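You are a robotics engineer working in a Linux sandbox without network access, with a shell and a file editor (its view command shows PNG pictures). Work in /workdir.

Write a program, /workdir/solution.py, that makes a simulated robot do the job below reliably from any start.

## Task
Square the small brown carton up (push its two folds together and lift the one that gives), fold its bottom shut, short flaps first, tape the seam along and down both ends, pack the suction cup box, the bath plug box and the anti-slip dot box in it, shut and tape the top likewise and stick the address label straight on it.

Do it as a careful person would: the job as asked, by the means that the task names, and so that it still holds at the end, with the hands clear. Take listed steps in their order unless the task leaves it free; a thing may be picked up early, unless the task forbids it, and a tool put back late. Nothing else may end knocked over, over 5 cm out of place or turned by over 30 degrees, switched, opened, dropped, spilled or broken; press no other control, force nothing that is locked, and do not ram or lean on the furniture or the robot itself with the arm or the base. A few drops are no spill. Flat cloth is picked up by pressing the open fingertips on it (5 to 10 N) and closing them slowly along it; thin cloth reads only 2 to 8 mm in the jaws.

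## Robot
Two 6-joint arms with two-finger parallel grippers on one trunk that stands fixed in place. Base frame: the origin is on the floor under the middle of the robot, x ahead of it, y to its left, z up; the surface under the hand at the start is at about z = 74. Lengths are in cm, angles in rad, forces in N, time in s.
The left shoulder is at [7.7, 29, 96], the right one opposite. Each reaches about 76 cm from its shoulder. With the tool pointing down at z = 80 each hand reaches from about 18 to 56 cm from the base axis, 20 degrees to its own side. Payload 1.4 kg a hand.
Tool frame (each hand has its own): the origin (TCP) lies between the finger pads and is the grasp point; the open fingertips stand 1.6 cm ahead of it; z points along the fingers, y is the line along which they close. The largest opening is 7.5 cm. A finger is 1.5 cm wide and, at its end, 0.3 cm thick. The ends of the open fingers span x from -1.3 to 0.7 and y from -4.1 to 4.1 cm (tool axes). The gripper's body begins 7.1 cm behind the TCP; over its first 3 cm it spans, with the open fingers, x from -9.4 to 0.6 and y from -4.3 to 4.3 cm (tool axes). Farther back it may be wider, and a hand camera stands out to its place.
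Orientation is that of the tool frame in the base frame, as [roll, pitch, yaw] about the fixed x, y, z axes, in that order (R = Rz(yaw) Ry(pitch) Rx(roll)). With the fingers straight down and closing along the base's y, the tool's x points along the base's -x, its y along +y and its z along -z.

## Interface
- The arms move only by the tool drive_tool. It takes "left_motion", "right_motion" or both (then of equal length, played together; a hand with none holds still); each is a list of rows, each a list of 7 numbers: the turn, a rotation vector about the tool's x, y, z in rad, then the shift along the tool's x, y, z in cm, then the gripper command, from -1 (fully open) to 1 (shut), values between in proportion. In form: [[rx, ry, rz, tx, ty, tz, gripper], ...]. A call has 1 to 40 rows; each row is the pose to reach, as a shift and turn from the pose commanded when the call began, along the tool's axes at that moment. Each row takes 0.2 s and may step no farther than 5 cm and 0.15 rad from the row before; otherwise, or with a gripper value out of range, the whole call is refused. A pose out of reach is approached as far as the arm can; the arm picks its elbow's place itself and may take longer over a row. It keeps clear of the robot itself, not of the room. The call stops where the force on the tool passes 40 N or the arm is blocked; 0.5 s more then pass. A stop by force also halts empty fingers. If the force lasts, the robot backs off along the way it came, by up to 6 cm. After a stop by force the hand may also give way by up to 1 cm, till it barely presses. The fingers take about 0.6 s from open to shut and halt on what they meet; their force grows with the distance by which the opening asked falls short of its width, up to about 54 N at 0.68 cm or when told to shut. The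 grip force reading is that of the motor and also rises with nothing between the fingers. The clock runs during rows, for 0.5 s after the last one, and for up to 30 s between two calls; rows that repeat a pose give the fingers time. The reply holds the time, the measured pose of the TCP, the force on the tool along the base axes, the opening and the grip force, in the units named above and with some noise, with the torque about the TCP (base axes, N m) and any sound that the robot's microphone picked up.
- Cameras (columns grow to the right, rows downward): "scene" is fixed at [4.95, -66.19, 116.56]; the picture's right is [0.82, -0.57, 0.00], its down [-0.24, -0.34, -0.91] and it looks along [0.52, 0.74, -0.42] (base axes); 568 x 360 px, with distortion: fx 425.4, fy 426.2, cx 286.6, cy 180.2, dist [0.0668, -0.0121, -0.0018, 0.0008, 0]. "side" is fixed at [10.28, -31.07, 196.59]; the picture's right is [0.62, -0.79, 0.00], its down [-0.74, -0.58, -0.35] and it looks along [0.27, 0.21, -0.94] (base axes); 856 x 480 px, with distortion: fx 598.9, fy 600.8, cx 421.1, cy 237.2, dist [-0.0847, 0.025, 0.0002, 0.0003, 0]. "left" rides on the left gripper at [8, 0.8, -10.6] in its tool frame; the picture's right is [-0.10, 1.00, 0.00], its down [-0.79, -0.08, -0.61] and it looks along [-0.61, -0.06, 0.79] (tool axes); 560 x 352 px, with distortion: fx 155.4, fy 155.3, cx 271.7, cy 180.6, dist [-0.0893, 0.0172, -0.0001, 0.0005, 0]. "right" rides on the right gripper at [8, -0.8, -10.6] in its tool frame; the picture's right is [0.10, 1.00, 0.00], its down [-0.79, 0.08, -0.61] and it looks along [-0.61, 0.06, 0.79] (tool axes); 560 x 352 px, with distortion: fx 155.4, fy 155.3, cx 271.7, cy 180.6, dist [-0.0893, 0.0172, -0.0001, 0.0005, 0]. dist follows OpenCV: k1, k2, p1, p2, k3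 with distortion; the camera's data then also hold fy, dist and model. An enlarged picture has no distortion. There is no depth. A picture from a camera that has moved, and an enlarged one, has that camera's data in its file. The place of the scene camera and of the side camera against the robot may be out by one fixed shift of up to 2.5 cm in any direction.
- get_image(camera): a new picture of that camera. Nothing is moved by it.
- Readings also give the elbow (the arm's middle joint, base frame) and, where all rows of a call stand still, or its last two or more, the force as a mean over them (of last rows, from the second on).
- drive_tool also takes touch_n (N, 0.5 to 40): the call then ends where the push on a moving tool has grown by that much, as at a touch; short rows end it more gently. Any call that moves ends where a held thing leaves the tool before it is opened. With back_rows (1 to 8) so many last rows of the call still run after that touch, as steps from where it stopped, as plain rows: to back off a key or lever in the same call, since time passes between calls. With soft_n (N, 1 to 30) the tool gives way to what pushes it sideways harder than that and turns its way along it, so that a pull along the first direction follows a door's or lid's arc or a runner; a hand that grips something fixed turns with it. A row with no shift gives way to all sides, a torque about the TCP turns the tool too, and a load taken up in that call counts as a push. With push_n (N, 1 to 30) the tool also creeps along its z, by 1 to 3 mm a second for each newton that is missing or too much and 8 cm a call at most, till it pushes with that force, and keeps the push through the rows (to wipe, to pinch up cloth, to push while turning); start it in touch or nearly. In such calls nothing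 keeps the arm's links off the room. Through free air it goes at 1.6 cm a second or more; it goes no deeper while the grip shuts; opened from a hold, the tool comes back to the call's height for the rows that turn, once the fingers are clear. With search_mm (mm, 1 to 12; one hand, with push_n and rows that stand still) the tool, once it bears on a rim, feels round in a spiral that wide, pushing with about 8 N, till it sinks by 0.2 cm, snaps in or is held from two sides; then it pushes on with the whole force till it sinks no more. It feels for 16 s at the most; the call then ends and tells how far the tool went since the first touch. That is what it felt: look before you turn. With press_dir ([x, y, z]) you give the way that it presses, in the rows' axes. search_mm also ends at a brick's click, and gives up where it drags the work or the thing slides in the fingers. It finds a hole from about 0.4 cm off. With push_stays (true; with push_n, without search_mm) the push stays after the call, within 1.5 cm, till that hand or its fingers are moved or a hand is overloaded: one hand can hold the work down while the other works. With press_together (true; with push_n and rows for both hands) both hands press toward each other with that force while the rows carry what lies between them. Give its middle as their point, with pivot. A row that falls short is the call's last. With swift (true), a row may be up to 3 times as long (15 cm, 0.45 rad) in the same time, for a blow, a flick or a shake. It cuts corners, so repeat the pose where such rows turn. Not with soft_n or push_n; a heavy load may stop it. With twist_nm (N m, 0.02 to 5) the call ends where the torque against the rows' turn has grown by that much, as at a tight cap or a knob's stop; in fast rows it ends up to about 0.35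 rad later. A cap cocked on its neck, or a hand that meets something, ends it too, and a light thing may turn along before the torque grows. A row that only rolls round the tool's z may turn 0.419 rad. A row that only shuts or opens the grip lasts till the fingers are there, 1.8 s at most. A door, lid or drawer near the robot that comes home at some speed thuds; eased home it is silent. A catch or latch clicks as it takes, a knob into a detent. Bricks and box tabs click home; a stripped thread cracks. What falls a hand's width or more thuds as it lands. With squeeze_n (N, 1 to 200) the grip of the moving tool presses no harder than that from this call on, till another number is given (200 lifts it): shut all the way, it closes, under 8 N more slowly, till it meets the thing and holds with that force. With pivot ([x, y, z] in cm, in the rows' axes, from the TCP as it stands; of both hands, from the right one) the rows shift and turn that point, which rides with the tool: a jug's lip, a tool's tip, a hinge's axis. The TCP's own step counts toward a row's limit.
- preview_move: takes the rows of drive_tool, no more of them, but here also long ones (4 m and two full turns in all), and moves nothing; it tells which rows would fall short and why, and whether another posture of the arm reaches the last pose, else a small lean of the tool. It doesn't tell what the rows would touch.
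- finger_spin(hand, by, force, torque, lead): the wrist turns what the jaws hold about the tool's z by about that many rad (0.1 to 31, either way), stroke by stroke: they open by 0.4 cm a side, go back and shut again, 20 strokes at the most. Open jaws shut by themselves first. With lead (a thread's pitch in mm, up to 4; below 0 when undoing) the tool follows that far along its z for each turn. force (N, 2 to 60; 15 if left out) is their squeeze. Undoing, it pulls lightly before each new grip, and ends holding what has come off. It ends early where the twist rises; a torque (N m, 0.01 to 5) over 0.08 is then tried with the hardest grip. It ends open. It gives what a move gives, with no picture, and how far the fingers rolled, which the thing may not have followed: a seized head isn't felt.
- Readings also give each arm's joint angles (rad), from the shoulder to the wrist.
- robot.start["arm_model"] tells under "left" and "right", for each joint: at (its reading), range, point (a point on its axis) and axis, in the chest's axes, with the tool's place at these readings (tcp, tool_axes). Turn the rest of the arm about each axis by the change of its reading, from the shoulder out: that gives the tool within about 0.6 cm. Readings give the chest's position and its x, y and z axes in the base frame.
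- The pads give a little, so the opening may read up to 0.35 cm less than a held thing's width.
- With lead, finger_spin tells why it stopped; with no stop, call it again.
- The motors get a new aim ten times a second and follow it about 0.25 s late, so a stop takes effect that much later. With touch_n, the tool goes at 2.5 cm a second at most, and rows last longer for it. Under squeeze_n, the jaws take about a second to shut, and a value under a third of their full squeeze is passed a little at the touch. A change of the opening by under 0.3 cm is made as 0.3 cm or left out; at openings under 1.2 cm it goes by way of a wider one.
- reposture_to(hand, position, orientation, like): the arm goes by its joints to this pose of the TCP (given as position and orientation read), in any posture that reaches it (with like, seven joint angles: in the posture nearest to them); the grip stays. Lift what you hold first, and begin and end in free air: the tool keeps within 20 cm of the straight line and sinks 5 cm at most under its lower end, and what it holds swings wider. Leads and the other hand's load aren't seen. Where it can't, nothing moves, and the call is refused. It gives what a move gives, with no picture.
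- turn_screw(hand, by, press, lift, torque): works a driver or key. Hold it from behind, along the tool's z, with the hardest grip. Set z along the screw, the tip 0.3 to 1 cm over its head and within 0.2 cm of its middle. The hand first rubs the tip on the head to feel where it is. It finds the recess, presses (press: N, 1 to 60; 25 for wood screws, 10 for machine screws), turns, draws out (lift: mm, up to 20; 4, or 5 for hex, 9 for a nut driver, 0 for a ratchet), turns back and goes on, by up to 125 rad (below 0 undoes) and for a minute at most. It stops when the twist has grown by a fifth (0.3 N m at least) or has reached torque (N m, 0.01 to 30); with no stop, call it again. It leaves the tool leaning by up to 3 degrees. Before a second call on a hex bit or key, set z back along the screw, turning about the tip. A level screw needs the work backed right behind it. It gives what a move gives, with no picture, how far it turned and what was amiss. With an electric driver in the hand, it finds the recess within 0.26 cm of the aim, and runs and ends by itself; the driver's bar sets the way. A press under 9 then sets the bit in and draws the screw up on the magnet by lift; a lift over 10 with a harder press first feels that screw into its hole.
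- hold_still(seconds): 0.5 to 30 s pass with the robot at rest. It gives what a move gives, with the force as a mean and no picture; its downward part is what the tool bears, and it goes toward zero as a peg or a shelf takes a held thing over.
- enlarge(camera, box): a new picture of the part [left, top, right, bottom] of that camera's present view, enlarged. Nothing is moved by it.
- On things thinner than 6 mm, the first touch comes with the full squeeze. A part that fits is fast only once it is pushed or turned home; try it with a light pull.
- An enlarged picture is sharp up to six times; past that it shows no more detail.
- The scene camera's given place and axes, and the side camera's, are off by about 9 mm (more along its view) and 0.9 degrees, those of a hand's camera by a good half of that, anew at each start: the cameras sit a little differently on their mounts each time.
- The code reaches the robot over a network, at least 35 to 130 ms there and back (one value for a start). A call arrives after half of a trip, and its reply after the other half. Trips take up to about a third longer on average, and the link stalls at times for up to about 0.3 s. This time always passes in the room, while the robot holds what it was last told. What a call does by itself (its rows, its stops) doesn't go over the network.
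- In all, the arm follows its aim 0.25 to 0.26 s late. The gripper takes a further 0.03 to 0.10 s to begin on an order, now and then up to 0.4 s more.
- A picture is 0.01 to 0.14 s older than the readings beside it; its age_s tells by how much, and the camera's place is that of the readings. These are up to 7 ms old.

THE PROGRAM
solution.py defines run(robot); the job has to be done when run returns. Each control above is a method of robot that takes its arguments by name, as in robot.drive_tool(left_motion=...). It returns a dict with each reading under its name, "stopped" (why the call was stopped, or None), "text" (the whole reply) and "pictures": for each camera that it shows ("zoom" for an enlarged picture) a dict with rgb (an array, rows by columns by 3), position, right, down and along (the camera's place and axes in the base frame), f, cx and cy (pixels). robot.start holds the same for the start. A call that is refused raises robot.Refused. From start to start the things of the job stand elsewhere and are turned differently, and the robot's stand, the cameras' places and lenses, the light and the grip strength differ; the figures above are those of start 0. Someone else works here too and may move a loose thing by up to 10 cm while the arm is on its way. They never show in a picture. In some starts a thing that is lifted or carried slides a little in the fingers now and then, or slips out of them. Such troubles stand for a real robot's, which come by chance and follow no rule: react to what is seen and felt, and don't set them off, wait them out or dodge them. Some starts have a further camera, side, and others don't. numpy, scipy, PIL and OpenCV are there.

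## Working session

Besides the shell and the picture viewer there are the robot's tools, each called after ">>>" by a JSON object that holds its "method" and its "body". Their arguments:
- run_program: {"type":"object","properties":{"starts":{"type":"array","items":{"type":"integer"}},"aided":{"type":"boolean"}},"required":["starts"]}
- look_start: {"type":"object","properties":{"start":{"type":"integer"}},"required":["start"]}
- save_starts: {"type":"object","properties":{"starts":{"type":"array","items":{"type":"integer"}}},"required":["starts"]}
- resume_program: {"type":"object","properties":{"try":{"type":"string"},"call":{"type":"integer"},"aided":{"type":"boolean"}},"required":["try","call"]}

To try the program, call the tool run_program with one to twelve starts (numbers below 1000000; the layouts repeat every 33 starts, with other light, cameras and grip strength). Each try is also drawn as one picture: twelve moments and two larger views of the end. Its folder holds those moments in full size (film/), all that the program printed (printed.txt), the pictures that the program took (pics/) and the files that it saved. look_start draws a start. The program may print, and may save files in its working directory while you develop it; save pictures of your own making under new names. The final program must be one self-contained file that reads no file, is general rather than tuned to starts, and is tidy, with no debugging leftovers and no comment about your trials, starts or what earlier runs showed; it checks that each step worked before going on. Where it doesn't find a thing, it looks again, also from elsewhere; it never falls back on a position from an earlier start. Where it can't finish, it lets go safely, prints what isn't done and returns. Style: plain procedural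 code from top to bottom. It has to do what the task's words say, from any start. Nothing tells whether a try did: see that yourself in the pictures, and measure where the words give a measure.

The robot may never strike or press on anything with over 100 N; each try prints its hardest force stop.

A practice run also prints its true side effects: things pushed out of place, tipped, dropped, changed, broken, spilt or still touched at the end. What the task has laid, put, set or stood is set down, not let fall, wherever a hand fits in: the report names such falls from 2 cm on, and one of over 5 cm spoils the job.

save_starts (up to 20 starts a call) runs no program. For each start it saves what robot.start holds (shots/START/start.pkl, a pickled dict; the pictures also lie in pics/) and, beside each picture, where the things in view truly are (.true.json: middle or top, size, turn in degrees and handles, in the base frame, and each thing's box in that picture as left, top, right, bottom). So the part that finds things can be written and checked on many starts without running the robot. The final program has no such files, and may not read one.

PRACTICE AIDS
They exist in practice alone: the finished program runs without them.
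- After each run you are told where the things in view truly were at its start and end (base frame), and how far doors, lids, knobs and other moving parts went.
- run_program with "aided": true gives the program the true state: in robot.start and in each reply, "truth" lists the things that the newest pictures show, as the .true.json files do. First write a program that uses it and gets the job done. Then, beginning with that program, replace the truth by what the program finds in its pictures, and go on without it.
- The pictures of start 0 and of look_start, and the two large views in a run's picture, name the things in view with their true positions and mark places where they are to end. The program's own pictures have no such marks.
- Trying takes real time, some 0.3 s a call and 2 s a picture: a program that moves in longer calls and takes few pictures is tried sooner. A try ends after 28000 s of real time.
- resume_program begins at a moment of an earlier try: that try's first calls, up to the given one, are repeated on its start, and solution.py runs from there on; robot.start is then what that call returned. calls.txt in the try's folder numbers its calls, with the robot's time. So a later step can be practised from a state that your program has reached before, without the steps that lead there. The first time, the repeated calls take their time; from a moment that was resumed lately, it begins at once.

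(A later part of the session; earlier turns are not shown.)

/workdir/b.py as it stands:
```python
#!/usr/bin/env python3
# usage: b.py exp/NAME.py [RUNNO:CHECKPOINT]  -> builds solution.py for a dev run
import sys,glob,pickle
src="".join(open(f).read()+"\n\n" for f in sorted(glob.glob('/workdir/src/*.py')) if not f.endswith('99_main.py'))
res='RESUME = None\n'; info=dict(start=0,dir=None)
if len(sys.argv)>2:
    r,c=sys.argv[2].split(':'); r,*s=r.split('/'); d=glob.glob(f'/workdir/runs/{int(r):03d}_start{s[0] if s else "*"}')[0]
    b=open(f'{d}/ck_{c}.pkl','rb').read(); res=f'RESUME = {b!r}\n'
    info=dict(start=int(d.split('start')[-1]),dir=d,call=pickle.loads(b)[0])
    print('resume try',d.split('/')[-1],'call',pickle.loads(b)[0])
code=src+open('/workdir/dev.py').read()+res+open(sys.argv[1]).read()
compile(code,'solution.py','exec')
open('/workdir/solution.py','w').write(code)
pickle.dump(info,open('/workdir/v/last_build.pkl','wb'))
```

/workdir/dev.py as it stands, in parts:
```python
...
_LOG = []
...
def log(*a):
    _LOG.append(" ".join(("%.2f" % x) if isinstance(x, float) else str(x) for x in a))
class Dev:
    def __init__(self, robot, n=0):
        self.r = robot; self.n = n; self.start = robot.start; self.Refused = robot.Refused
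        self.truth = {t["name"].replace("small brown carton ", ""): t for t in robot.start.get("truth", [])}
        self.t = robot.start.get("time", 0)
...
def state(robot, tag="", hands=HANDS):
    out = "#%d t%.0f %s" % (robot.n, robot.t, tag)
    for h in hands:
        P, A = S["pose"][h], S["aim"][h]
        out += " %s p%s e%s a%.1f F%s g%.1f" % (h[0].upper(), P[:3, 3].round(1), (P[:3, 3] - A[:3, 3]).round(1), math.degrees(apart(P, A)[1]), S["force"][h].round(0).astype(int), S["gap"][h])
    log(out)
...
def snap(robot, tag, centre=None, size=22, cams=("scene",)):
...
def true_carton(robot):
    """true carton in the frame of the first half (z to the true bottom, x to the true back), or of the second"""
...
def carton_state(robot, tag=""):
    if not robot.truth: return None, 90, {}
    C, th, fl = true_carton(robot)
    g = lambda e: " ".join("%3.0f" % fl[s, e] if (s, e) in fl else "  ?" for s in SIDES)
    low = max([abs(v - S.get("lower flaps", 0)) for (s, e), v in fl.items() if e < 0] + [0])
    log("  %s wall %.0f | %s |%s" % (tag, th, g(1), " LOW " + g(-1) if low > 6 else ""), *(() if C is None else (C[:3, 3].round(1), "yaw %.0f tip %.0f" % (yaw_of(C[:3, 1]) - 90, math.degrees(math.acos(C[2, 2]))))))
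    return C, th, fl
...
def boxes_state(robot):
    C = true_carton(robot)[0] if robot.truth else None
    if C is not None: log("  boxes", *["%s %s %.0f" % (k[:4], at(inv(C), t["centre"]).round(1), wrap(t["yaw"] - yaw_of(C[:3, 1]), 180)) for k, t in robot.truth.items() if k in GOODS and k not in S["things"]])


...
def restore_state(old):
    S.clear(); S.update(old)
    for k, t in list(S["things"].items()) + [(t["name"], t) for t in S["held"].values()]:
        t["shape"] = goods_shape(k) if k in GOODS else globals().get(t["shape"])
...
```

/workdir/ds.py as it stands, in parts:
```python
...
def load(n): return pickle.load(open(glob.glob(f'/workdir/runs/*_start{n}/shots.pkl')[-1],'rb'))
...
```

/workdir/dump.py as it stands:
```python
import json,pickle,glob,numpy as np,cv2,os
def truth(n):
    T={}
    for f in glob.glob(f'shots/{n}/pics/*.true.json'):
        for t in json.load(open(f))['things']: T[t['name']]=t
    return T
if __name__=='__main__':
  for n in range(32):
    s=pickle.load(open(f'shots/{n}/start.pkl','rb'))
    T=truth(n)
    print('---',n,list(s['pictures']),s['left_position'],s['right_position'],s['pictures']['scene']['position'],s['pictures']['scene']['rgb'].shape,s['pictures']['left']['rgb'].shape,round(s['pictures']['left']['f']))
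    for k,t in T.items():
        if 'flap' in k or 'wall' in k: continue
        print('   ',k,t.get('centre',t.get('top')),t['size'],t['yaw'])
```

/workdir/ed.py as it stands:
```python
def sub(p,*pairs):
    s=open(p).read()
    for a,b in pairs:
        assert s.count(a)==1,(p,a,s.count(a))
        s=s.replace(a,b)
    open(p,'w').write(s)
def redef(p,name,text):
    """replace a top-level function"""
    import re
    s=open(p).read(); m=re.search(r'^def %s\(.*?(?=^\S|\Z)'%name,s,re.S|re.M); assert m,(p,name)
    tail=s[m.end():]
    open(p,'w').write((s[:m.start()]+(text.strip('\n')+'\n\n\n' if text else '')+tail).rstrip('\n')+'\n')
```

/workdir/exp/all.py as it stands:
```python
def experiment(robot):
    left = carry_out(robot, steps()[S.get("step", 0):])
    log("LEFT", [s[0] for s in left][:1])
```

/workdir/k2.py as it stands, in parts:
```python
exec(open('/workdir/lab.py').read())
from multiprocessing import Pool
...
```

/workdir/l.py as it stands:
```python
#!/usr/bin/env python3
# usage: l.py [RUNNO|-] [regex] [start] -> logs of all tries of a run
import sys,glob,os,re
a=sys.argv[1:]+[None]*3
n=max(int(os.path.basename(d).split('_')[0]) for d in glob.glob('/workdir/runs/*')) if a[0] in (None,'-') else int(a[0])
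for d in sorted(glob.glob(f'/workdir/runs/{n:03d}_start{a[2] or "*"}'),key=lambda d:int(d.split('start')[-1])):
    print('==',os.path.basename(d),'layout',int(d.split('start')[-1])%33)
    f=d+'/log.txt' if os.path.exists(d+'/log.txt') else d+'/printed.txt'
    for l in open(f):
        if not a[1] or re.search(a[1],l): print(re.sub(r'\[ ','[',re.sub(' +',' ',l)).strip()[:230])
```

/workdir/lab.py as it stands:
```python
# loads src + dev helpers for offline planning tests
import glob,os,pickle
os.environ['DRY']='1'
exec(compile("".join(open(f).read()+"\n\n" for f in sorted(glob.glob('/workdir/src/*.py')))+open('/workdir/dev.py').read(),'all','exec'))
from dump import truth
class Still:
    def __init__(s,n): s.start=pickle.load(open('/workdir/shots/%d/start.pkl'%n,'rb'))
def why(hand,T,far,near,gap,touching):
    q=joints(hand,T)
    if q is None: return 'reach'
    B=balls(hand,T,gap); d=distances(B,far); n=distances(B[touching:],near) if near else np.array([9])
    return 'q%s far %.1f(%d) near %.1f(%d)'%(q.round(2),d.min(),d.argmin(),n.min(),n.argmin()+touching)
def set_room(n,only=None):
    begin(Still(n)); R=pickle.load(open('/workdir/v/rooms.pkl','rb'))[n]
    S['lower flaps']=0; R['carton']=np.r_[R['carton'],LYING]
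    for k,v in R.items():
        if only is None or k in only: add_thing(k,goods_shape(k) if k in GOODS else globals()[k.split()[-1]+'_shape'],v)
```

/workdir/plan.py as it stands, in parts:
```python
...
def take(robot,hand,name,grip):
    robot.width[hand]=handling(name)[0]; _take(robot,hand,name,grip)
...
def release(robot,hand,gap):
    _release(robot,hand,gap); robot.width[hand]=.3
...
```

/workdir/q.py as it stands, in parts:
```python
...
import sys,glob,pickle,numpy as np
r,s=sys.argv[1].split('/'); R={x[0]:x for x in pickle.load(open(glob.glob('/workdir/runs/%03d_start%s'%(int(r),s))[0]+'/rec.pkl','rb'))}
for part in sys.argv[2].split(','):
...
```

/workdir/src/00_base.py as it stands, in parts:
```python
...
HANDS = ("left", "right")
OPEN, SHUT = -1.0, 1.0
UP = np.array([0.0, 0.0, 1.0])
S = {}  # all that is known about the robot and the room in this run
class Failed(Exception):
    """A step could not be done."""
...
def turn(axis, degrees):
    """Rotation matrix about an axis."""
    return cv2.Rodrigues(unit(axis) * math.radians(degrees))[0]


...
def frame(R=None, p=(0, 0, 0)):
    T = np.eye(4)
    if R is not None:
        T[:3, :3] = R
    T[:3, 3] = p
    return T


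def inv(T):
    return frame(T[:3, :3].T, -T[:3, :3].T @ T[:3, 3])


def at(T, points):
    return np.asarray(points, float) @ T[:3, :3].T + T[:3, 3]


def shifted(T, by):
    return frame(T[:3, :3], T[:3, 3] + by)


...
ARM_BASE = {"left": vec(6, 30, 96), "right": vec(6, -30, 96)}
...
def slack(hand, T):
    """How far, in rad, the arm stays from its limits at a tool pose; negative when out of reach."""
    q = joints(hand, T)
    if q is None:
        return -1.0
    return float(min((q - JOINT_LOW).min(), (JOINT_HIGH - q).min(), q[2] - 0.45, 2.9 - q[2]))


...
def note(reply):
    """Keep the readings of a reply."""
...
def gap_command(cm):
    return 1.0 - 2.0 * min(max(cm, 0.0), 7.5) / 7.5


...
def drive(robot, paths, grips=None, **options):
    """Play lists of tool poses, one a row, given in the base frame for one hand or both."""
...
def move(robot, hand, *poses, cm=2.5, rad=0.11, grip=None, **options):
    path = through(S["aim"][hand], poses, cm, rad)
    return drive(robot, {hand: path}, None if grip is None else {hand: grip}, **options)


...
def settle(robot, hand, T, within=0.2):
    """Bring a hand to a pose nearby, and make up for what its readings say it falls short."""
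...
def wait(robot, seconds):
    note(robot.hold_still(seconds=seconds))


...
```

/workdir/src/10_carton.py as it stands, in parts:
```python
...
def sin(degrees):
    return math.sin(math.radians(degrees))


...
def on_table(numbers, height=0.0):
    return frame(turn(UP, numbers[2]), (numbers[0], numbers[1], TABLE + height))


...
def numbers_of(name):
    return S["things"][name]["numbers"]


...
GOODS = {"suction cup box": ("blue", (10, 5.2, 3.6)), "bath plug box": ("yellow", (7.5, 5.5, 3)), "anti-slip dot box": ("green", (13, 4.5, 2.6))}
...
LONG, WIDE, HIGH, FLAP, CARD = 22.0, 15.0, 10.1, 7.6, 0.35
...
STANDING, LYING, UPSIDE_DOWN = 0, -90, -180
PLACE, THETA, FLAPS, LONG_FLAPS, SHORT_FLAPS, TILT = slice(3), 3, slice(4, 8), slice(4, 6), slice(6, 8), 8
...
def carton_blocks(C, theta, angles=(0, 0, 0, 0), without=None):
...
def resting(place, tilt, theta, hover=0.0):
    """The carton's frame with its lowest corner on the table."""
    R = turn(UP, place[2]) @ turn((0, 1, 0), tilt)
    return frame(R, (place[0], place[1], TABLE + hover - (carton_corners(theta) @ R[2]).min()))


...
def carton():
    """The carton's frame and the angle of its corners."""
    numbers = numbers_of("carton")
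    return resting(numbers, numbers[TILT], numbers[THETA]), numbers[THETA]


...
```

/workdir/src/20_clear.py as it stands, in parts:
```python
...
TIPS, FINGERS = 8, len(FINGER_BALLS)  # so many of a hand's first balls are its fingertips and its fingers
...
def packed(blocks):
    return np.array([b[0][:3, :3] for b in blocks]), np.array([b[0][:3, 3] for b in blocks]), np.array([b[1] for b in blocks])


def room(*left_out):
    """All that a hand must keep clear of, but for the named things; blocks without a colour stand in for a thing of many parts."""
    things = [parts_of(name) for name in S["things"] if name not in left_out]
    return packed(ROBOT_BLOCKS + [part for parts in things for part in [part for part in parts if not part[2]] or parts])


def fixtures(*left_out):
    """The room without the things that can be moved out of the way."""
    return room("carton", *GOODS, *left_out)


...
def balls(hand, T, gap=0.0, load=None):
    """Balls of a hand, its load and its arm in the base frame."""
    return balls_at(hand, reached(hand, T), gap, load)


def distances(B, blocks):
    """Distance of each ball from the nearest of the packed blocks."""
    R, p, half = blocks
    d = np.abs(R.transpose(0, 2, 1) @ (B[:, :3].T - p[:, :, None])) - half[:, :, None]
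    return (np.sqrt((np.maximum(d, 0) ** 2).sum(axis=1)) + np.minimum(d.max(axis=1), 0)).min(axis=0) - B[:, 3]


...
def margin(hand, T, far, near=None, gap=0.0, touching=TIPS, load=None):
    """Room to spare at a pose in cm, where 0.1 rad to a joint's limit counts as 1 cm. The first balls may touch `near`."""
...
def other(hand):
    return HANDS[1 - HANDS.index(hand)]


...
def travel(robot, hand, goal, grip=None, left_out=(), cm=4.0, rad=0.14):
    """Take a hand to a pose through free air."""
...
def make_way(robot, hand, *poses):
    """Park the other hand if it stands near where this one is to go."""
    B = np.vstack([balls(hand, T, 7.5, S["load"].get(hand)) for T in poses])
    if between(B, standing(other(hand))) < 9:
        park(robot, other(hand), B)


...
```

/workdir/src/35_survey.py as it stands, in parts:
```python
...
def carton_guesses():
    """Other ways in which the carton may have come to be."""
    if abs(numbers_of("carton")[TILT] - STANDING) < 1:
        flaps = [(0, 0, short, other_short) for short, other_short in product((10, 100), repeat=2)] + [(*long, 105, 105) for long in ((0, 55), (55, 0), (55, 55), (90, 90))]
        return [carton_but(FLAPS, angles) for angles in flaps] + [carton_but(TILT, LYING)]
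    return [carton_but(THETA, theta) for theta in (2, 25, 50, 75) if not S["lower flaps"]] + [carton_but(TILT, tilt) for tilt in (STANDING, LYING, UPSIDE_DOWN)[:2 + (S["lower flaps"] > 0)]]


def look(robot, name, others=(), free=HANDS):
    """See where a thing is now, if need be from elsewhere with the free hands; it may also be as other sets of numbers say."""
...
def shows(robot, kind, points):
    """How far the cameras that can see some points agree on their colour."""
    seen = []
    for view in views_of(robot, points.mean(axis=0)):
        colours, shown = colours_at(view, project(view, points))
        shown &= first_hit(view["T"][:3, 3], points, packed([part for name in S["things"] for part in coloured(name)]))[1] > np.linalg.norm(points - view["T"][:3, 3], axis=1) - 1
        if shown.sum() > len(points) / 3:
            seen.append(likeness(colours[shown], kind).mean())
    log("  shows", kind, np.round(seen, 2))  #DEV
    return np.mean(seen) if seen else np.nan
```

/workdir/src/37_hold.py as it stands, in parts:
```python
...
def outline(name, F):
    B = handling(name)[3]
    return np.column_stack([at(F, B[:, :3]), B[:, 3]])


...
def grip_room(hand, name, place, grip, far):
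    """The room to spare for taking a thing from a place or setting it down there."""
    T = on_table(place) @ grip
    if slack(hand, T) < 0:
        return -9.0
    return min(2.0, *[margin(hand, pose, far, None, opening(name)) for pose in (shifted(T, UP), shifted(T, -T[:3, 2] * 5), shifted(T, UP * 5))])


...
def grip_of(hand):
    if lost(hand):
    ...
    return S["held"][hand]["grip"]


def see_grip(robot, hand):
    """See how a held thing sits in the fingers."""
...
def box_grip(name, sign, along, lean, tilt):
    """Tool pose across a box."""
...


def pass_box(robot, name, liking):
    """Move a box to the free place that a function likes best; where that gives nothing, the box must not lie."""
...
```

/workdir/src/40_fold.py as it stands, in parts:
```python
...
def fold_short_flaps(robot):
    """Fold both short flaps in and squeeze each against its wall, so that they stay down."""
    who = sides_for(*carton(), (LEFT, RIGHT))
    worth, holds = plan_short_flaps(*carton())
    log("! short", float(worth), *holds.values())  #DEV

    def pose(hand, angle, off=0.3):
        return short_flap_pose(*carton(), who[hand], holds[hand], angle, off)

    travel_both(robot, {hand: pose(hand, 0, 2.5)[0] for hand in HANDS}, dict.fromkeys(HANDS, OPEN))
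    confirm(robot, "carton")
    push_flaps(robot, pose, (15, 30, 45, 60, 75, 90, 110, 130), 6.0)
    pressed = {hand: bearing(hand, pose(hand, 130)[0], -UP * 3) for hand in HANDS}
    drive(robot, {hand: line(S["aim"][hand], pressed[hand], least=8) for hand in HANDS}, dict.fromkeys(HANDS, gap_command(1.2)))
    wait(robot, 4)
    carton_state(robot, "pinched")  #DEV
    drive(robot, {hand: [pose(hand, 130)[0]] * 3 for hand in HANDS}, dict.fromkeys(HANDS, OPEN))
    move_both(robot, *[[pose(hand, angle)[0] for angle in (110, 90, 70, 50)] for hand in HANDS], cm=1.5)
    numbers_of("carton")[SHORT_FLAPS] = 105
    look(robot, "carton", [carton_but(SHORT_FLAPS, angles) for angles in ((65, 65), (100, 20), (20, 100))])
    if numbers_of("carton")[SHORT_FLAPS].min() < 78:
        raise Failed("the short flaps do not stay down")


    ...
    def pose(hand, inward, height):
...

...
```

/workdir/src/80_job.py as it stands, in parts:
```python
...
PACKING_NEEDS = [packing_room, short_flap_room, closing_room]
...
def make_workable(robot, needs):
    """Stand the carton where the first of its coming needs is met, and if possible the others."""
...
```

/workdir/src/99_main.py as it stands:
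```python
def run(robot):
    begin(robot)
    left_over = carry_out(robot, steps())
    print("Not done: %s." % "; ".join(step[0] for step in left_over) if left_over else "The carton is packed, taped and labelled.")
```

```bash
cd /workdir && ./l.py 63 "." 103 | sed -n '/==== 6/,/==== 10/p' | cut -c1-220; ls runs/063_start103 | head -80 | tr '\n' ' '
```

```text
! ==== 6 pack the suction cup box t422 ck s6 call 195
! places 30 [42. -6. 52.] 5.4 [42. -8. 46.] 5.2
! pinch 5.3 right [0, -3.5, -30, 1] 15 [42. -10. 52.]
#202 t446 pinched R p[41.1 -19.7 91.6] e[0.5 -0.2 0.6] a1.2 F[2 -1 -2] g0.3
#203 t451 set R p[49.5 -5.8 90.7] e[0.1 0. 0.4] a0.8 F[-1 -1 1] g0.3
wall 93 | 1 1 0 -0 | LOW 91 91 102 102 [41.9 -9.8 79.3] yaw 52 tip 0
#209 see carton [42. -9.9] [52. 93. -0. 2. 1. 1. 0.] err [0.1 -0. ] [0 0 -1 1 1 1] s85 n268 d0.09 [79, 40]
#214 see carton [42. -9.9] [52. 93. -1. 3. 1. 0. 0.] err [0.1 -0. ] [0 0 -2 0 1 0] s91 n280 d0.08 [85, 60]
#214 see suction [38.2 23. ] [36.] err [0.2 0.1] [1] s63 n19 d0.41
! shift suction cup box left spare 2.0 bonus -0.8 [38. 23. 34.] [35. 11. 330.]
#223 t478 gripped L p[38.5 22.8 77. ] e[0.3 -0.2 0.1] a0.5 F[-1 1 0] g5.1
#240 t502 gripped R p[34.8 11.1 76.8] e[-0.1 -0.2 -0.6] a0.6 F[-2 -2 -1] g5.1
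#246 see in hand [-0. -0.1] [0.1 0.3 0. -0.4] s76 n38 d1.51
boxes suct [-1.2 -0. -2. ] 1
! ==== 7 pack the anti-slip dot box t520 ck s7 call 253
! shift anti-slip dot box left spare 1.2 bonus 0.0 [35. 40. 35.] [35. 11. 330.]
#265 t531 gripped L p[34.3 39.8 76.3] e[-0.2 0. -0.1] a0.5 F[0 0 0] g4.4
#284 t559 gripped R p[34.7 11. 76.2] e[0. -0. -0.1] a0.1 F[0 1 1] g4.5
#290 see in hand [-0.1 -1.9] [0.1 0.3 0. -0.2] s71 n38 d1.54
boxes suct [0.3 -0.1 -2.7] 6 anti [5.7 -0.2 -2.2] -3
! ==== 8 pack the bath plug box t576 ck s8 call 297
#301 see carton [43.1 -9.6] [54. 93. -1. 0. -1. 0. -0.] err [0.2 0. ] [0 0 0 -1 0 0] s89 n327 d0.08
! shift bath plug box left spare 1.8 bonus -0.8 [55. 30. 55.] [35. -25. 330.]
#311 t590 gripped L p[55.1 30. 76.4] e[0.1 0. 0.1] a0.3 F[-2 1 1] g5.4
#321 see bath pl [35.4 -24.7] [-27.] err [0.1 -0.1] [4] s45 n47 d0.21
#332 t624 gripped R p[34.8 -24.5 76.4] e[-0.5 0. -0.3] a0.9 F[1 0 1] g5.4
#338 see in hand [-0. -0.4] [0.1 -0. 0. 0.2] s75 n28 d1.96
boxes suct [0.3 -0.1 -2.7] 5 bath [2. 0.3 0.6] 0 anti [6.1 -0.3 -2.2] 0
! ==== 9 fold the short top flaps t645 ck s9 call 345
! short 1.18 (-3.5, -1, 0, 0, 0) (-3.5, -1, 0, 30, 0)
pinched wall 93 | ? 0 110 128 | [44. -9. 79.2] yaw 54 tip 0
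#373 see carton [44.2 -9. ] [54. 93. -2. -2. 107. 101. -0.] err [0.1 -0. ] [0 0 0 -2 41 25] s95 n329 d0.08 [89, 89, 89, 89]
! ==== 10 fold the long top flaps t677 ck s10 call 373
calls.txt ck_ready0.pkl ck_s0.pkl ck_s1.pkl ck_s10.pkl ck_s2.pkl ck_s3.pkl ck_s4.pkl ck_s5.pkl ck_s6.pkl ck_s7.pkl ck_s8.pkl ck_s9.pkl film film.png log.txt look_023_surv.pkl look_025_cart.pkl look_031_cart.pkl look_042_cart.pkl look_054_cart.pkl look_059_cart.pkl look_068_cart.pkl look_072_cart.pkl look_078_cart.pkl look_094_cart.pkl look_100_cart.pkl look_112_cart.pkl look_112_gun.pkl look_117_gun.pkl look_129_gun.pkl look_134_gun.pkl look_143_cart.pkl look_148_cart.pkl look_152_in h.pkl look_180_cart.pkl look_186_cart.pkl look_195_cart.pkl look_200_cart.pkl look_209_cart.pkl look_214_cart.pkl look_214_suct.pkl look_216_suct.pkl look_220_suct.pkl look_231_suct.pkl look_237_suct.pkl look_246_cart.pkl look_246_in h.pkl look_257_anti.pkl look_257_cart.pkl look_262_anti.pkl look_275_anti.pkl look_281_anti.pkl look_290_cart.pkl look_290_in h.pkl look_301_bath.pkl look_301_cart.pkl look_306_bath.pkl look_321_bath.pkl look_327_bath.pkl look_338_cart.pkl look_338_in h.pkl look_349_cart.pkl look_355_cart.pkl look_373_cart.pkl look_379_cart.pkl look_393_cart.pkl look_401_cart.pkl look_406_cart.pkl look_415_cart.pkl look_420_cart.pkl look_426_cart.pkl look_440_cart.pkl look_442_cart.pkl look_444_cart.pkl look_446_cart.pkl look_448_cart.pkl look_458_cart.pkl look_463_cart.pkl look_472_cart.pkl 
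```

```bash
cd /workdir && export OMP_NUM_THREADS=1 && cat q.py && cat > k3.py <<'E'
exec(open('/workdir/lab.py').read())
import glob
d=glob.glob('/workdir/runs/%03d_start%s'%(int(sys.argv[1].split('/')[0]),sys.argv[1].split('/')[1]))[0]
n,old=pickle.load(open(d+'/ck_%s.pkl'%sys.argv[2],'rb')); restore_state(old); a,b=map(int,sys.argv[3].split('-')); h=sys.argv[4]
for n,name,kw,r,aim in pickle.load(open(d+'/rec.pkl','rb')):
    if a<=n<=b and 'truth' in r:
        note(r); R=type('R',(),{})(); R.truth={t["name"].replace("small brown carton ", ""): t for t in r["truth"]}; _LOG.clear(); C,th,fl=true_carton(R)
        if C is None: continue
        print(n,name[:5],'aim',at(inv(C),aim[h][:3,3]).round(1),'pose',at(inv(C),S['pose'][h][:3,3]).round(1),'F',(C[:3,:3].T@S['force'][h]).round(),'g',S['gap'][h],'C',C[:3,3].round(1),[round(fl.get((s,-1),0)) for s in SIDES],*['%s %s'%(k[:4],at(inv(C),t['centre']).round(1)) for k,t in R.truth.items() if k in GOODS and np.abs(at(inv(C),t['centre'])[:2]).max()<9])
E
python k3.py 63/103 s7 245-253 right; python k3.py 63/103 s7 289-297 right;  python k3.py 63/103 s7 337-345 right
```

```text
#!/usr/bin/env python3
# q.py RUN/START a-b[,c] [hands] -> readings of calls
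import sys,glob,pickle,numpy as np
r,s=sys.argv[1].split('/'); R={x[0]:x for x in pickle.load(open(glob.glob('/workdir/runs/%03d_start%s'%(int(r),s))[0]+'/rec.pkl','rb'))}
for part in sys.argv[2].split(','):
    a=[int(v) for v in part.split('-')]
    for n in range(a[0],a[-1]+1):
        x=R[n]
        if x[1]=='get_image' and len(a)>1: continue
        print(n,'t%.0f'%x[3]['time'],*[('%s p%s F%s q%s g%.1f'%(h[0],np.round(x[3][h+'_position'],1).tolist(),np.round(x[3][h+'_ft_force']).astype(int).tolist(),np.round(x[3][h+'_joint angles'],2).tolist(),x[3][h+'_finger_gap'])).replace(', ',' ') for h in ('left','right') if h[0] in (sys.argv+['lr'])[3]])
245 get_i aim [ 0.  -0.4 16.8] pose [ 0.1 -0.3 16.2] F [-2.  1. -2.] g 6.09 C [41.8 -9.8 79.2] [0, 91, 102, 102] suct [-0.3 -0.  15.8]
246 get_i aim [ 0.  -0.4 16.8] pose [ 0.1 -0.3 16.2] F [-2.  1. -2.] g 6.09 C [41.8 -9.8 79.2] [0, 91, 102, 102] suct [-0.3 -0.  15.8]
247 drive aim [ 0.6 -0.6 16.7] pose [-2.6 -0.   1.9] F [ 3. -0. -1.] g 5.08 C [ 41.4 -10.2  79.2] [91, 91, 102, 102] suct [-2.6  0.1  1.3]
248 drive aim [-2.4 -0.3  2.2] pose [-2.6 -0.1 -1.1] F [-2.  2.  4.] g 5.08 C [ 41.4 -10.2  79.2] [91, 91, 98, 99] suct [-2.6  0.  -1.5]
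249 drive aim [-2.7 -0.1 -1.7] pose [-2.5 -0.1 -1.2] F [-4.  2.  4.] g 5.08 C [ 41.8 -10.1  79.2] [91, 91, 97, 98] suct [-2.6 -0.  -1.6]
250 drive aim [-2.6 -0.2 -2.2] pose [-2.6 -0.1 -1.5] F [-2.  4.  8.] g 5.08 C [ 41.8 -10.1  79.2] [91, 91, 94, 96] suct [-2.6 -0.1 -1.9]
251 drive aim [-2.3 -0.2 -2.6] pose [-2.1 -0.2 -2.4] F [1. 1. 1.] g 6.07 C [ 41.5 -10.4  79.2] [90, 91, 94, 96] suct [-2.5 -0.  -2. ]
252 drive aim [-1.8 -0.4 -2.6] pose [ 1.3 -0.4 16.2] F [-2.  1. -2.] g 6.09 C [ 41.  -10.7  79.2] [90, 90, 0, 96] suct [-1.2 -0.  -2. ]
253 get_i aim [ 1.3 -0.3 16.4] pose [ 1.3 -0.4 16.2] F [-2.  1. -2.] g 6.09 C [ 41.  -10.7  79.2] [90, 90, 0, 96] suct [-1.2 -0.  -2. ]
289 get_i aim [ 0.3 -0.4 16.2] pose [ 1.4 -0.3 16.2] F [-2.  1. -2.] g 6.09 C [ 41.  -10.9  79.2] [90, 90, 0, 96] suct [-1.3 -0.  -2. ] anti [ 0.  -0.1 15.3]
290 get_i aim [ 0.3 -0.4 16.2] pose [ 1.4 -0.3 16.2] F [-2.  1. -2.] g 6.09 C [ 41.  -10.9  79.2] [90, 90, 0, 96] suct [-1.3 -0.  -2. ] anti [ 0.  -0.1 15.3]
291 drive aim [ 0.3 -0.4 16.2] pose [ 2.5 -0.   2. ] F [ 2. -0.  1.] g 4.42 C [ 41.  -10.9  79.2] [90, 90, 93, 96] suct [ 0.8 -0.2 -2. ] anti [ 2.6 -0.2  1.6]
292 drive aim [0.7 0.9 2.3] pose [2.3 0.  1.5] F [-4.  2. 14.] g 4.42 C [43.3 -9.6 79.2] [90, 90, 90, 91] suct [ 0.9 -0.2 -2.6] anti [ 2.5 -0.3  1.2]
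293 drive aim [ 0.7  0.9 -1.6] pose [ 2.3 -0.   1.5] F [-4.  3. 15.] g 4.42 C [43.3 -9.6 79.2] [90, 90, 90, 90] suct [ 1.  -0.3 -2.7] anti [ 2.5 -0.3  1.1]
294 drive aim [ 0.   1.  -2.1] pose [ 2.2 -0.   1.5] F [-2.  3. 15.] g 4.42 C [43.3 -9.6 79.2] [90, 90, 90, 90] suct [ 1.  -0.3 -2.7] anti [ 2.5 -0.3  1.2]
295 drive aim [-0.7  1.1 -2.7] pose [2.6 0.  1.7] F [-2.  3. 14.] g 5.39 C [43.3 -9.6 79.2] [90, 90, 90, 90] suct [ 0.9 -0.3 -2.7] anti [ 5.7 -0.1 -2.2]
296 drive aim [-0.4  0.8 -2.7] pose [-2.1  0.7 15.9] F [-2.  1. -2.] g 5.41 C [42.9 -9.6 79.2] [90, 90, 90, 90] suct [ 0.3 -0.1 -2.7] anti [ 5.7 -0.2 -2.2]
297 get_i aim [-2.   0.7 16. ] pose [-2.1  0.7 15.9] F [-2.  1. -2.] g 5.41 C [42.9 -9.6 79.2] [90, 90, 90, 0] suct [ 0.3 -0.1 -2.7] anti [ 5.7 -0.2 -2.2]
337 get_i aim [ 0.1 -0.9 16.4] pose [-0.7  0.5 16.2] F [-1.  1. -2.] g 6.09 C [43.  -9.6 79.2] [90, 90, 0, 90] suct [ 0.3 -0.1 -2.7] bath [-0.   0.3 15. ] anti [ 5.7 -0.2 -2.2]
338 get_i aim [ 0.1 -0.9 16.4] pose [-0.7  0.5 16.2] F [-1.  1. -2.] g 6.09 C [43.  -9.6 79.2] [90, 90, 0, 90] suct [ 0.3 -0.1 -2.7] bath [-0.   0.3 15. ] anti [ 5.7 -0.2 -2.2]
339 drive aim [-0.2 -0.8 16.4] pose [ 2.1 -0.3  2.1] F [ 3. -1. -0.] g 5.39 C [43.2 -9.4 79.2] [90, 90, 90, 90] suct [ 0.3 -0.  -2.7] bath [2.  0.4 1. ] anti [ 6.2 -0.2 -2.2]
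340 drive aim [ 3.  -0.8  2.7] pose [ 2.  -0.4  1.9] F [-0.  1.  7.] g 5.39 C [43.2 -9.4 79.2] [90, 90, 90, 90] suct [ 0.3 -0.  -2.7] bath [2.  0.4 0.9] anti [ 6.2 -0.2 -2.2]
341 drive aim [ 2.4 -0.6  1.4] pose [ 2.1 -0.4  1.8] F [-5.  2.  7.] g 5.39 C [43.7 -9.1 79.2] [90, 90, 90, 90] suct [ 0.3 -0.1 -2.7] bath [2.  0.3 0.9] anti [ 6.2 -0.3 -2.3]
342 drive aim [ 2.7 -0.7  1.1] pose [ 2.1 -0.4  1.8] F [-5.  1.  7.] g 5.39 C [44.  -9.  79.2] [90, 90, 90, 90] suct [ 0.3 -0.1 -2.7] bath [2.1 0.4 0.9] anti [ 6.2 -0.2 -2.2]
343 drive aim [ 3.  -0.8  0.8] pose [ 1.9 -0.4  2. ] F [ 0.  0. -1.] g 6.38 C [44.  -9.  79.2] [90, 90, 90, 90] suct [ 0.3 -0.1 -2.7] bath [1.9 0.4 0.6] anti [ 6.1 -0.3 -2.2]
344 drive aim [ 3.  -0.8  0.8] pose [-1.  -0.4 16.3] F [-0.  0. -2.] g 6.38 C [44.  -9.  79.2] [90, 90, 0, 90] suct [ 0.3 -0.1 -2.7] bath [2.  0.3 0.6] anti [ 6.1 -0.3 -2.2]
345 get_i aim [-1.  -0.5 16.6] pose [-1.  -0.4 16.3] F [-0.  0. -2.] g 6.38 C [44.  -9.  79.2] [90, 90, 0, 90] suct [ 0.3 -0.1 -2.7] bath [2.  0.3 0.6] anti [ 6.1 -0.3 -2.2]
```

```bash
cd /workdir && export OMP_NUM_THREADS=1 && cat > src/65_pack.py <<'E'
# ---------------------------------------------------------------- packing
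# The short flaps swing deep into the carton's ends, so the highest box goes in the middle of the far wall, the others along the near one.

PACKING = {  # how far across and along the carton a box lies, the hand's tilt toward the arm, and the grip's place and lean along the box
    "suction cup box": (4.5, 0.0, 15, 0.3, 4), "bath plug box": (-2.3, 7.2, -2, -2.4, 20), "anti-slip dot box": (-2.8, -4.4, -2, 4.5, 7)}


def packing_grip(name, sign):
    return box_grip(name, sign, *PACKING[name][3:], 0)


def stowing(C, hand, name, way):
    """A box's foot on its way in: over the carton, inside it, over its place and there."""
    (across, along, tilt, _, _), out = PACKING[name], np.sign(C[:3, 0] @ (C[:3, 3] - ARM_BASE[hand]))
    raised = GOODS[name][1][1] / 2 * sin(abs(tilt))
    steps = ((0, 0.7 * along, 19, 0), (0, 0.75 * along, 7, 0), (across, along, 4.8 - 3 * raised, tilt), (across, along, raised + 0.2, tilt))
    return [C @ frame(turn((0, -out, 0), tilt) @ turn(UP, 90 * way), (out * x, way * y, z + 1.5 * CARD - HIGH / 2)) for x, y, z, tilt in steps]


def plan_stowing(C):
    """The room to spare for the hand that reaches best into the carton, that hand, and the end that its camera is to face."""
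    far, near, options = fixtures(), packed(carton_blocks(C, 90)), []
    for hand, way in product(HANDS, (1, -1)):
        poses = [F @ packing_grip(name, 1) for name in PACKING for F in stowing(C, hand, name, way)]
        spare = min(margin(hand, T, far) for T in poses)
        options.append((min([spare] + [margin(hand, T, far, near, 5.0, FINGERS) + 1 for T in poses if spare > 0]), hand, way))
    return max(options)


def packing_hold(hand, name, place, far):
    """The room to spare for taking a box from a place into the carton, and the way round that gives it."""
    return max((grip_room(hand, name, place, packing_grip(name, sign), far), sign) for sign in (1, -1))


def in_carton(robot, name):
    """Whether a box that was let go over the carton is seen inside it."""
    (kind, size), F = GOODS[name], on_table(numbers_of(name), 2 * CARD)
    top = at(F, np.array(list(product(np.linspace(-0.35, 0.35, 7), (-0.25, 0, 0.25), [1]))) * size)
    return (np.abs(at(inv(carton()[0]), F[:3, 3])[:2]) < (WIDE / 2, LONG / 2)).all() and not shows(robot, kind, top) < 0.15


def lower_box(robot, hand, poses):
    """Take a held box down to the carton's floor; gives the way back."""
    for _ in range(3):
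        look(robot, "carton", free=[other(hand)])
        see_grip(robot, hand)
        *way_in, place = poses()
        move(robot, hand, *way_in, cm=1.5)
        settle(robot, hand, way_in[-1], 0.3)
        move(robot, hand, shifted(place, S["aim"][hand][:3, 3] - way_in[-1][:3, 3] - UP * 0.3), cm=1.0)
        log("  lowered", (S["pose"][hand] - place)[:3, 3]); boxes_state(robot)  #DEV
        if S["pose"][hand][2, 3] < place[2, 3] + 1.2:
            return [place @ frame(None, (0, 0, -3.5))] + way_in[1::-1]
        move(robot, hand, *way_in[::-1], cm=1.5)
    raise Failed("the box does not reach the carton's floor")


def pack_box(robot, name):
    make_workable(robot, PACKING_NEEDS)
    if not in_carton(robot, name):
        look(robot, name)
        (_, hand, way), far = plan_stowing(carton()[0]), room(name)
        if packing_hold(hand, name, numbers_of(name), far)[0] < 0.5:
            pass_box(robot, name, lambda place: max(0, packing_hold(hand, name, place, far)[0] - 1))
        sign = packing_hold(hand, name, numbers_of(name), far)[1]
        take(robot, hand, name, packing_grip(name, sign))

        def poses():
            return [F @ frame(turn(UP, 90 - 90 * sign)) @ grip_of(hand) for F in stowing(carton()[0], hand, name, way)]

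        make_way(robot, hand, *poses())
        travel(robot, hand, poses()[0])
        way_out = lower_box(robot, hand, poses)
        release(robot, hand, GOODS[name][1][1] + 0.7)
        move(robot, hand, way_out[0], cm=1)
        move(robot, hand, *way_out[1:], cm=2)
        if not in_carton(robot, name):
            raise Failed("the %s is not in the carton" % name)
    del S["things"][name]
    snap(robot, "in", cams=HANDS); boxes_state(robot)  #DEV
E
python - <<'E'
from ed import *
sub('src/35_survey.py',("    return np.mean(seen) if seen else np.nan","    return max(seen, default=np.nan)"),('"""How far the cameras that can see some points agree on their colour."""','"""The share of some points that has a colour, in the camera that shows most of it."""'))
sub('src/40_fold.py',('''dict.fromkeys(HANDS, gap_command(1.2)))
    wait(robot, 4)
    carton_state(robot, "pinched")  #DEV
    drive(robot, {hand: [pose(hand, 130)[0]] * 3 for hand in HANDS}, dict.fromkeys(HANDS, OPEN))''','''dict.fromkeys(HANDS, gap_command(2.3 if S["lower flaps"] else 1.7)), squeeze_n=30)
    wait(robot, 4)
    carton_state(robot, "pinched"); state(robot)  #DEV
    drive(robot, {hand: [pose(hand, 130)[0]] * 3 for hand in HANDS}, dict.fromkeys(HANDS, OPEN), squeeze_n=200)'''),
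('numbers_of("carton")[SHORT_FLAPS] = 105','numbers_of("carton")[SHORT_FLAPS] = 92'),
('((65, 65), (100, 20), (20, 100))','((20, 20), (92, 20), (20, 92))'),('.min() < 78:','.min() < 65:'))
sub('src/35_survey.py',("product((10, 100), repeat=2)] + [(*long, 105, 105)","product((10, 92), repeat=2)] + [(*long, 92, 92)"))
E
cat > k4.py <<'E'
exec(open('/workdir/lab.py').read())
set_room(4); S['lower flaps']=90
for pl in ((42,-10,52),(42,-6,46),(46,-8,46),(38,-10,46),(44,20,46)):
    C=resting(pl,STANDING,90); r=plan_stowing(C); print(pl,r)
    if pl[1]==-10 and pl[0]==42:
      for name in PACKING:
        for F in stowing(C,r[1],name,r[2]):
            T=F@packing_grip(name,1); B=balls(r[1],T,GOODS[name][1][1]); d=distances(B,packed(carton_blocks(C,90))); print('  ',name[:5],at(inv(C),T[:3,3]).round(1),'slack %.2f'%slack(r[1],T),'fing %.1f body %.1f cam %.1f'%(d[:FINGERS].min(),d[FINGERS:FINGERS+13].min(),d[FINGERS+13:].min()),'box %.1f'%distances(outline(name,F),packed(carton_blocks(C,90))).min())
E
python k4.py
```

```text
(42, -10, 52) (np.float64(0.6291904628658336), 'right', -1)
   sucti [ 0.  -0.3 17.8] slack 0.17 fing 5.9 body 11.9 cam 15.5 box 5.5
   sucti [ 0.  -0.3  5.8] slack 0.21 fing 1.6 body 1.6 cam 4.0 box 4.5
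   sucti [ 3.6 -0.3  1.5] slack 0.22 fing 0.5 body 1.2 cam 0.9 box 0.5
   sucti [ 3.6 -0.3 -0.4] slack 0.22 fing 0.5 body 1.2 cam 0.8 box 0.3
   bath  [-0.  -2.6 17.1] slack 0.24 fing 5.3 body 8.8 cam 16.0 box 3.4
   bath  [ 0.  -3.   5.1] slack 0.23 fing 2.5 body 2.0 cam 4.1 box 1.6
   bath  [-2.2 -4.8  2.6] slack 0.17 fing 0.5 body 1.1 cam 1.8 box -0.2
   bath  [-2.2 -4.8 -1.7] slack 0.17 fing 0.5 body 1.1 cam -0.4 box -0.2
   anti- [ 0.  -1.4 16.8] slack 0.20 fing 5.6 body 10.6 cam 14.7 box 2.9
   anti- [ 0.  -1.2  4.8] slack 0.21 fing 2.2 body 1.7 cam 3.3 box 0.9
   anti- [-2.7 -0.1  2.4] slack 0.22 fing 0.5 body 0.6 cam 2.3 box -0.2
   anti- [-2.7 -0.1 -1.9] slack 0.22 fing 0.5 body 0.6 cam 0.1 box -0.2
(42, -6, 46) (np.float64(0.39210156600961943), 'right', -1)
(46, -8, 46) (0.1777509903626795, 'right', -1)
(38, -10, 46) (np.float64(0.397443136497053), 'right', -1)
(44, 20, 46) (-5.612350013507748, 'left', 1)
```

```bash
cd /workdir && export OMP_NUM_THREADS=1 && ./b.py exp/all.py 63/103:s6
```

```text
resume try 063_start103 call 195
```

>>> {"method": "resume_program", "body": {"try": "063_start103", "call": 195, "aided": true}}

```text
start 103: the program ran to its end; ended at 1161 s after 419 calls; force stops 1, the hardest at 42 N; side effects: none; picture: runs/064_start103/film.png
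truly, at the start (base frame, cm): suction cup box middle [38.0, 22.9, 75.8], turned 35.0 degrees; small brown carton inside top [42.9, -4.2, 81.8], turned -99.0 degrees; bath plug box middle [54.8, 29.9, 75.5], turned -126.0 degrees; anti-slip dot box middle [34.6, 39.7, 75.3], turned 34.0 degrees; address label middle [67.3, 22.6, 81.5], turned -103.0 degrees; small brown carton back bottom flap middle [36.2, -18.3, 75.1], turned to 0.0 degrees (shut 90.0, open 0.0); small brown carton front bottom flap middle [38.5, -3.5, 74.2], turned to 0.0 degrees (shut 90.0, open 0.0); small brown carton left bottom flap middle [39.4, -0.1, 74.8], turned to 0.0 degrees (shut 90.0, open 0.0); small brown carton right bottom flap middle [36.0, -21.8, 74.4], turned to -0.0 degrees (shut 90.0, open 0.0); small brown carton back wall middle [45.0, -19.7, 75.1], turned to 178.0 degrees (shut 90.0, open 0.0); small brown carton left wall middle [47.8, -1.4, 74.8], turned to 2.0 degrees (shut 90.0, open 0.0); small brown carton right wall middle [44.4, -23.2, 74.4], turned to 2.0 degrees (shut 90.0, open 0.0); small brown carton back top flap middle [53.7, -21.0, 75.1], turned to 0.0 degrees (shut 90.0, open 0.0); small brown carton front top flap middle [56.1, -6.2, 74.2], turned to 0.0 degrees (shut 90.0, open 0.0); small brown carton left top flap middle [56.2, -2.7, 74.8], turned to 0.0 degrees (shut 90.0, open 0.0); small brown carton right top flap middle [52.8, -24.4, 74.4], turned to -0.0 degrees (shut 90.0, open 0.0)
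truly, at the end (base frame, cm): small brown carton middle [43.7, -2.0, 79.2], turned -26.0 degrees; address label middle [39.2, -11.9, 84.5], turned -116.0 degrees; small brown carton back top flap middle [38.9, -12.5, 84.3], turned to 90.3 degrees (shut 90.0, open 0.0); small brown carton right top flap middle [47.1, -12.3, 83.9], turned to 90.0 degrees (shut 90.0, open 0.0); small brown carton left top flap middle [33.9, -5.7, 83.9], turned to 90.0 degrees (shut 90.0, open 0.0); small brown carton front top flap middle [42.0, -5.4, 84.3], turned to 89.5 degrees (shut 90.0, open 0.0); small brown carton back wall middle [37.3, -16.0, 79.2], turned to 91.5 degrees (shut 90.0, open 0.0); small brown carton left wall middle [30.4, -4.1, 79.2], turned to 88.5 degrees (shut 90.0, open 0.0); small brown carton right wall middle [50.5, -13.9, 79.2], turned to 88.5 degrees (shut 90.0, open 0.0); small brown carton back bottom flap middle [38.9, -12.5, 74.2], turned to 90.0 degrees (shut 90.0, open 0.0); leaflet middle [75.3, -8.3, 87.3], turned -88.0 degrees; blue tape gun middle [58.2, -41.2, 76.9], turned 0.0 degrees
truly, parts that move: small brown carton back bottom flap turns from 90 (shut) to 0 (open) degrees: 0 at the start, -7.6 to 90.7 on the way, 90 at the end; small brown carton front bottom flap turns from 90 (shut) to 0 (open) degrees: 0 at the start, -2.4 to 90.7 on the way, 90 at the end; small brown carton left bottom flap turns from 90 (shut) to 0 (open) degrees: 0 at the start, 0 to 170.2 on the way, 89.8 at the end; small brown carton right bottom flap turns from 90 (shut) to 0 (open) degrees: -0 at the start, -0 to 168.7 on the way, 89.8 at the end; small brown carton back wall turns from 90 (shut) to 0 (open) degrees: 178 at the start, 45 to 178 on the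 way, 91.5 at the end; small brown carton left wall turns from 90 (shut) to 0 (open) degrees: 2 at the start, 2 to 135 on the way, 88.5 at the end; small brown carton right wall turns from 90 (shut) to 0 (open) degrees: 2 at the start, 2 to 135 on the way, 88.5 at the end; small brown carton back top flap turns from 90 (shut) to 0 (open) degrees: 0 at the start, 0 to 90.4 on the way, 90.3 at the end
Could not pack the bath plug box: the box does not reach the carton's floor.
Could not pack the bath plug box: the bath plug box is not in the carton.
Could not fold the long top flaps: the long flaps do not stay half shut.
```

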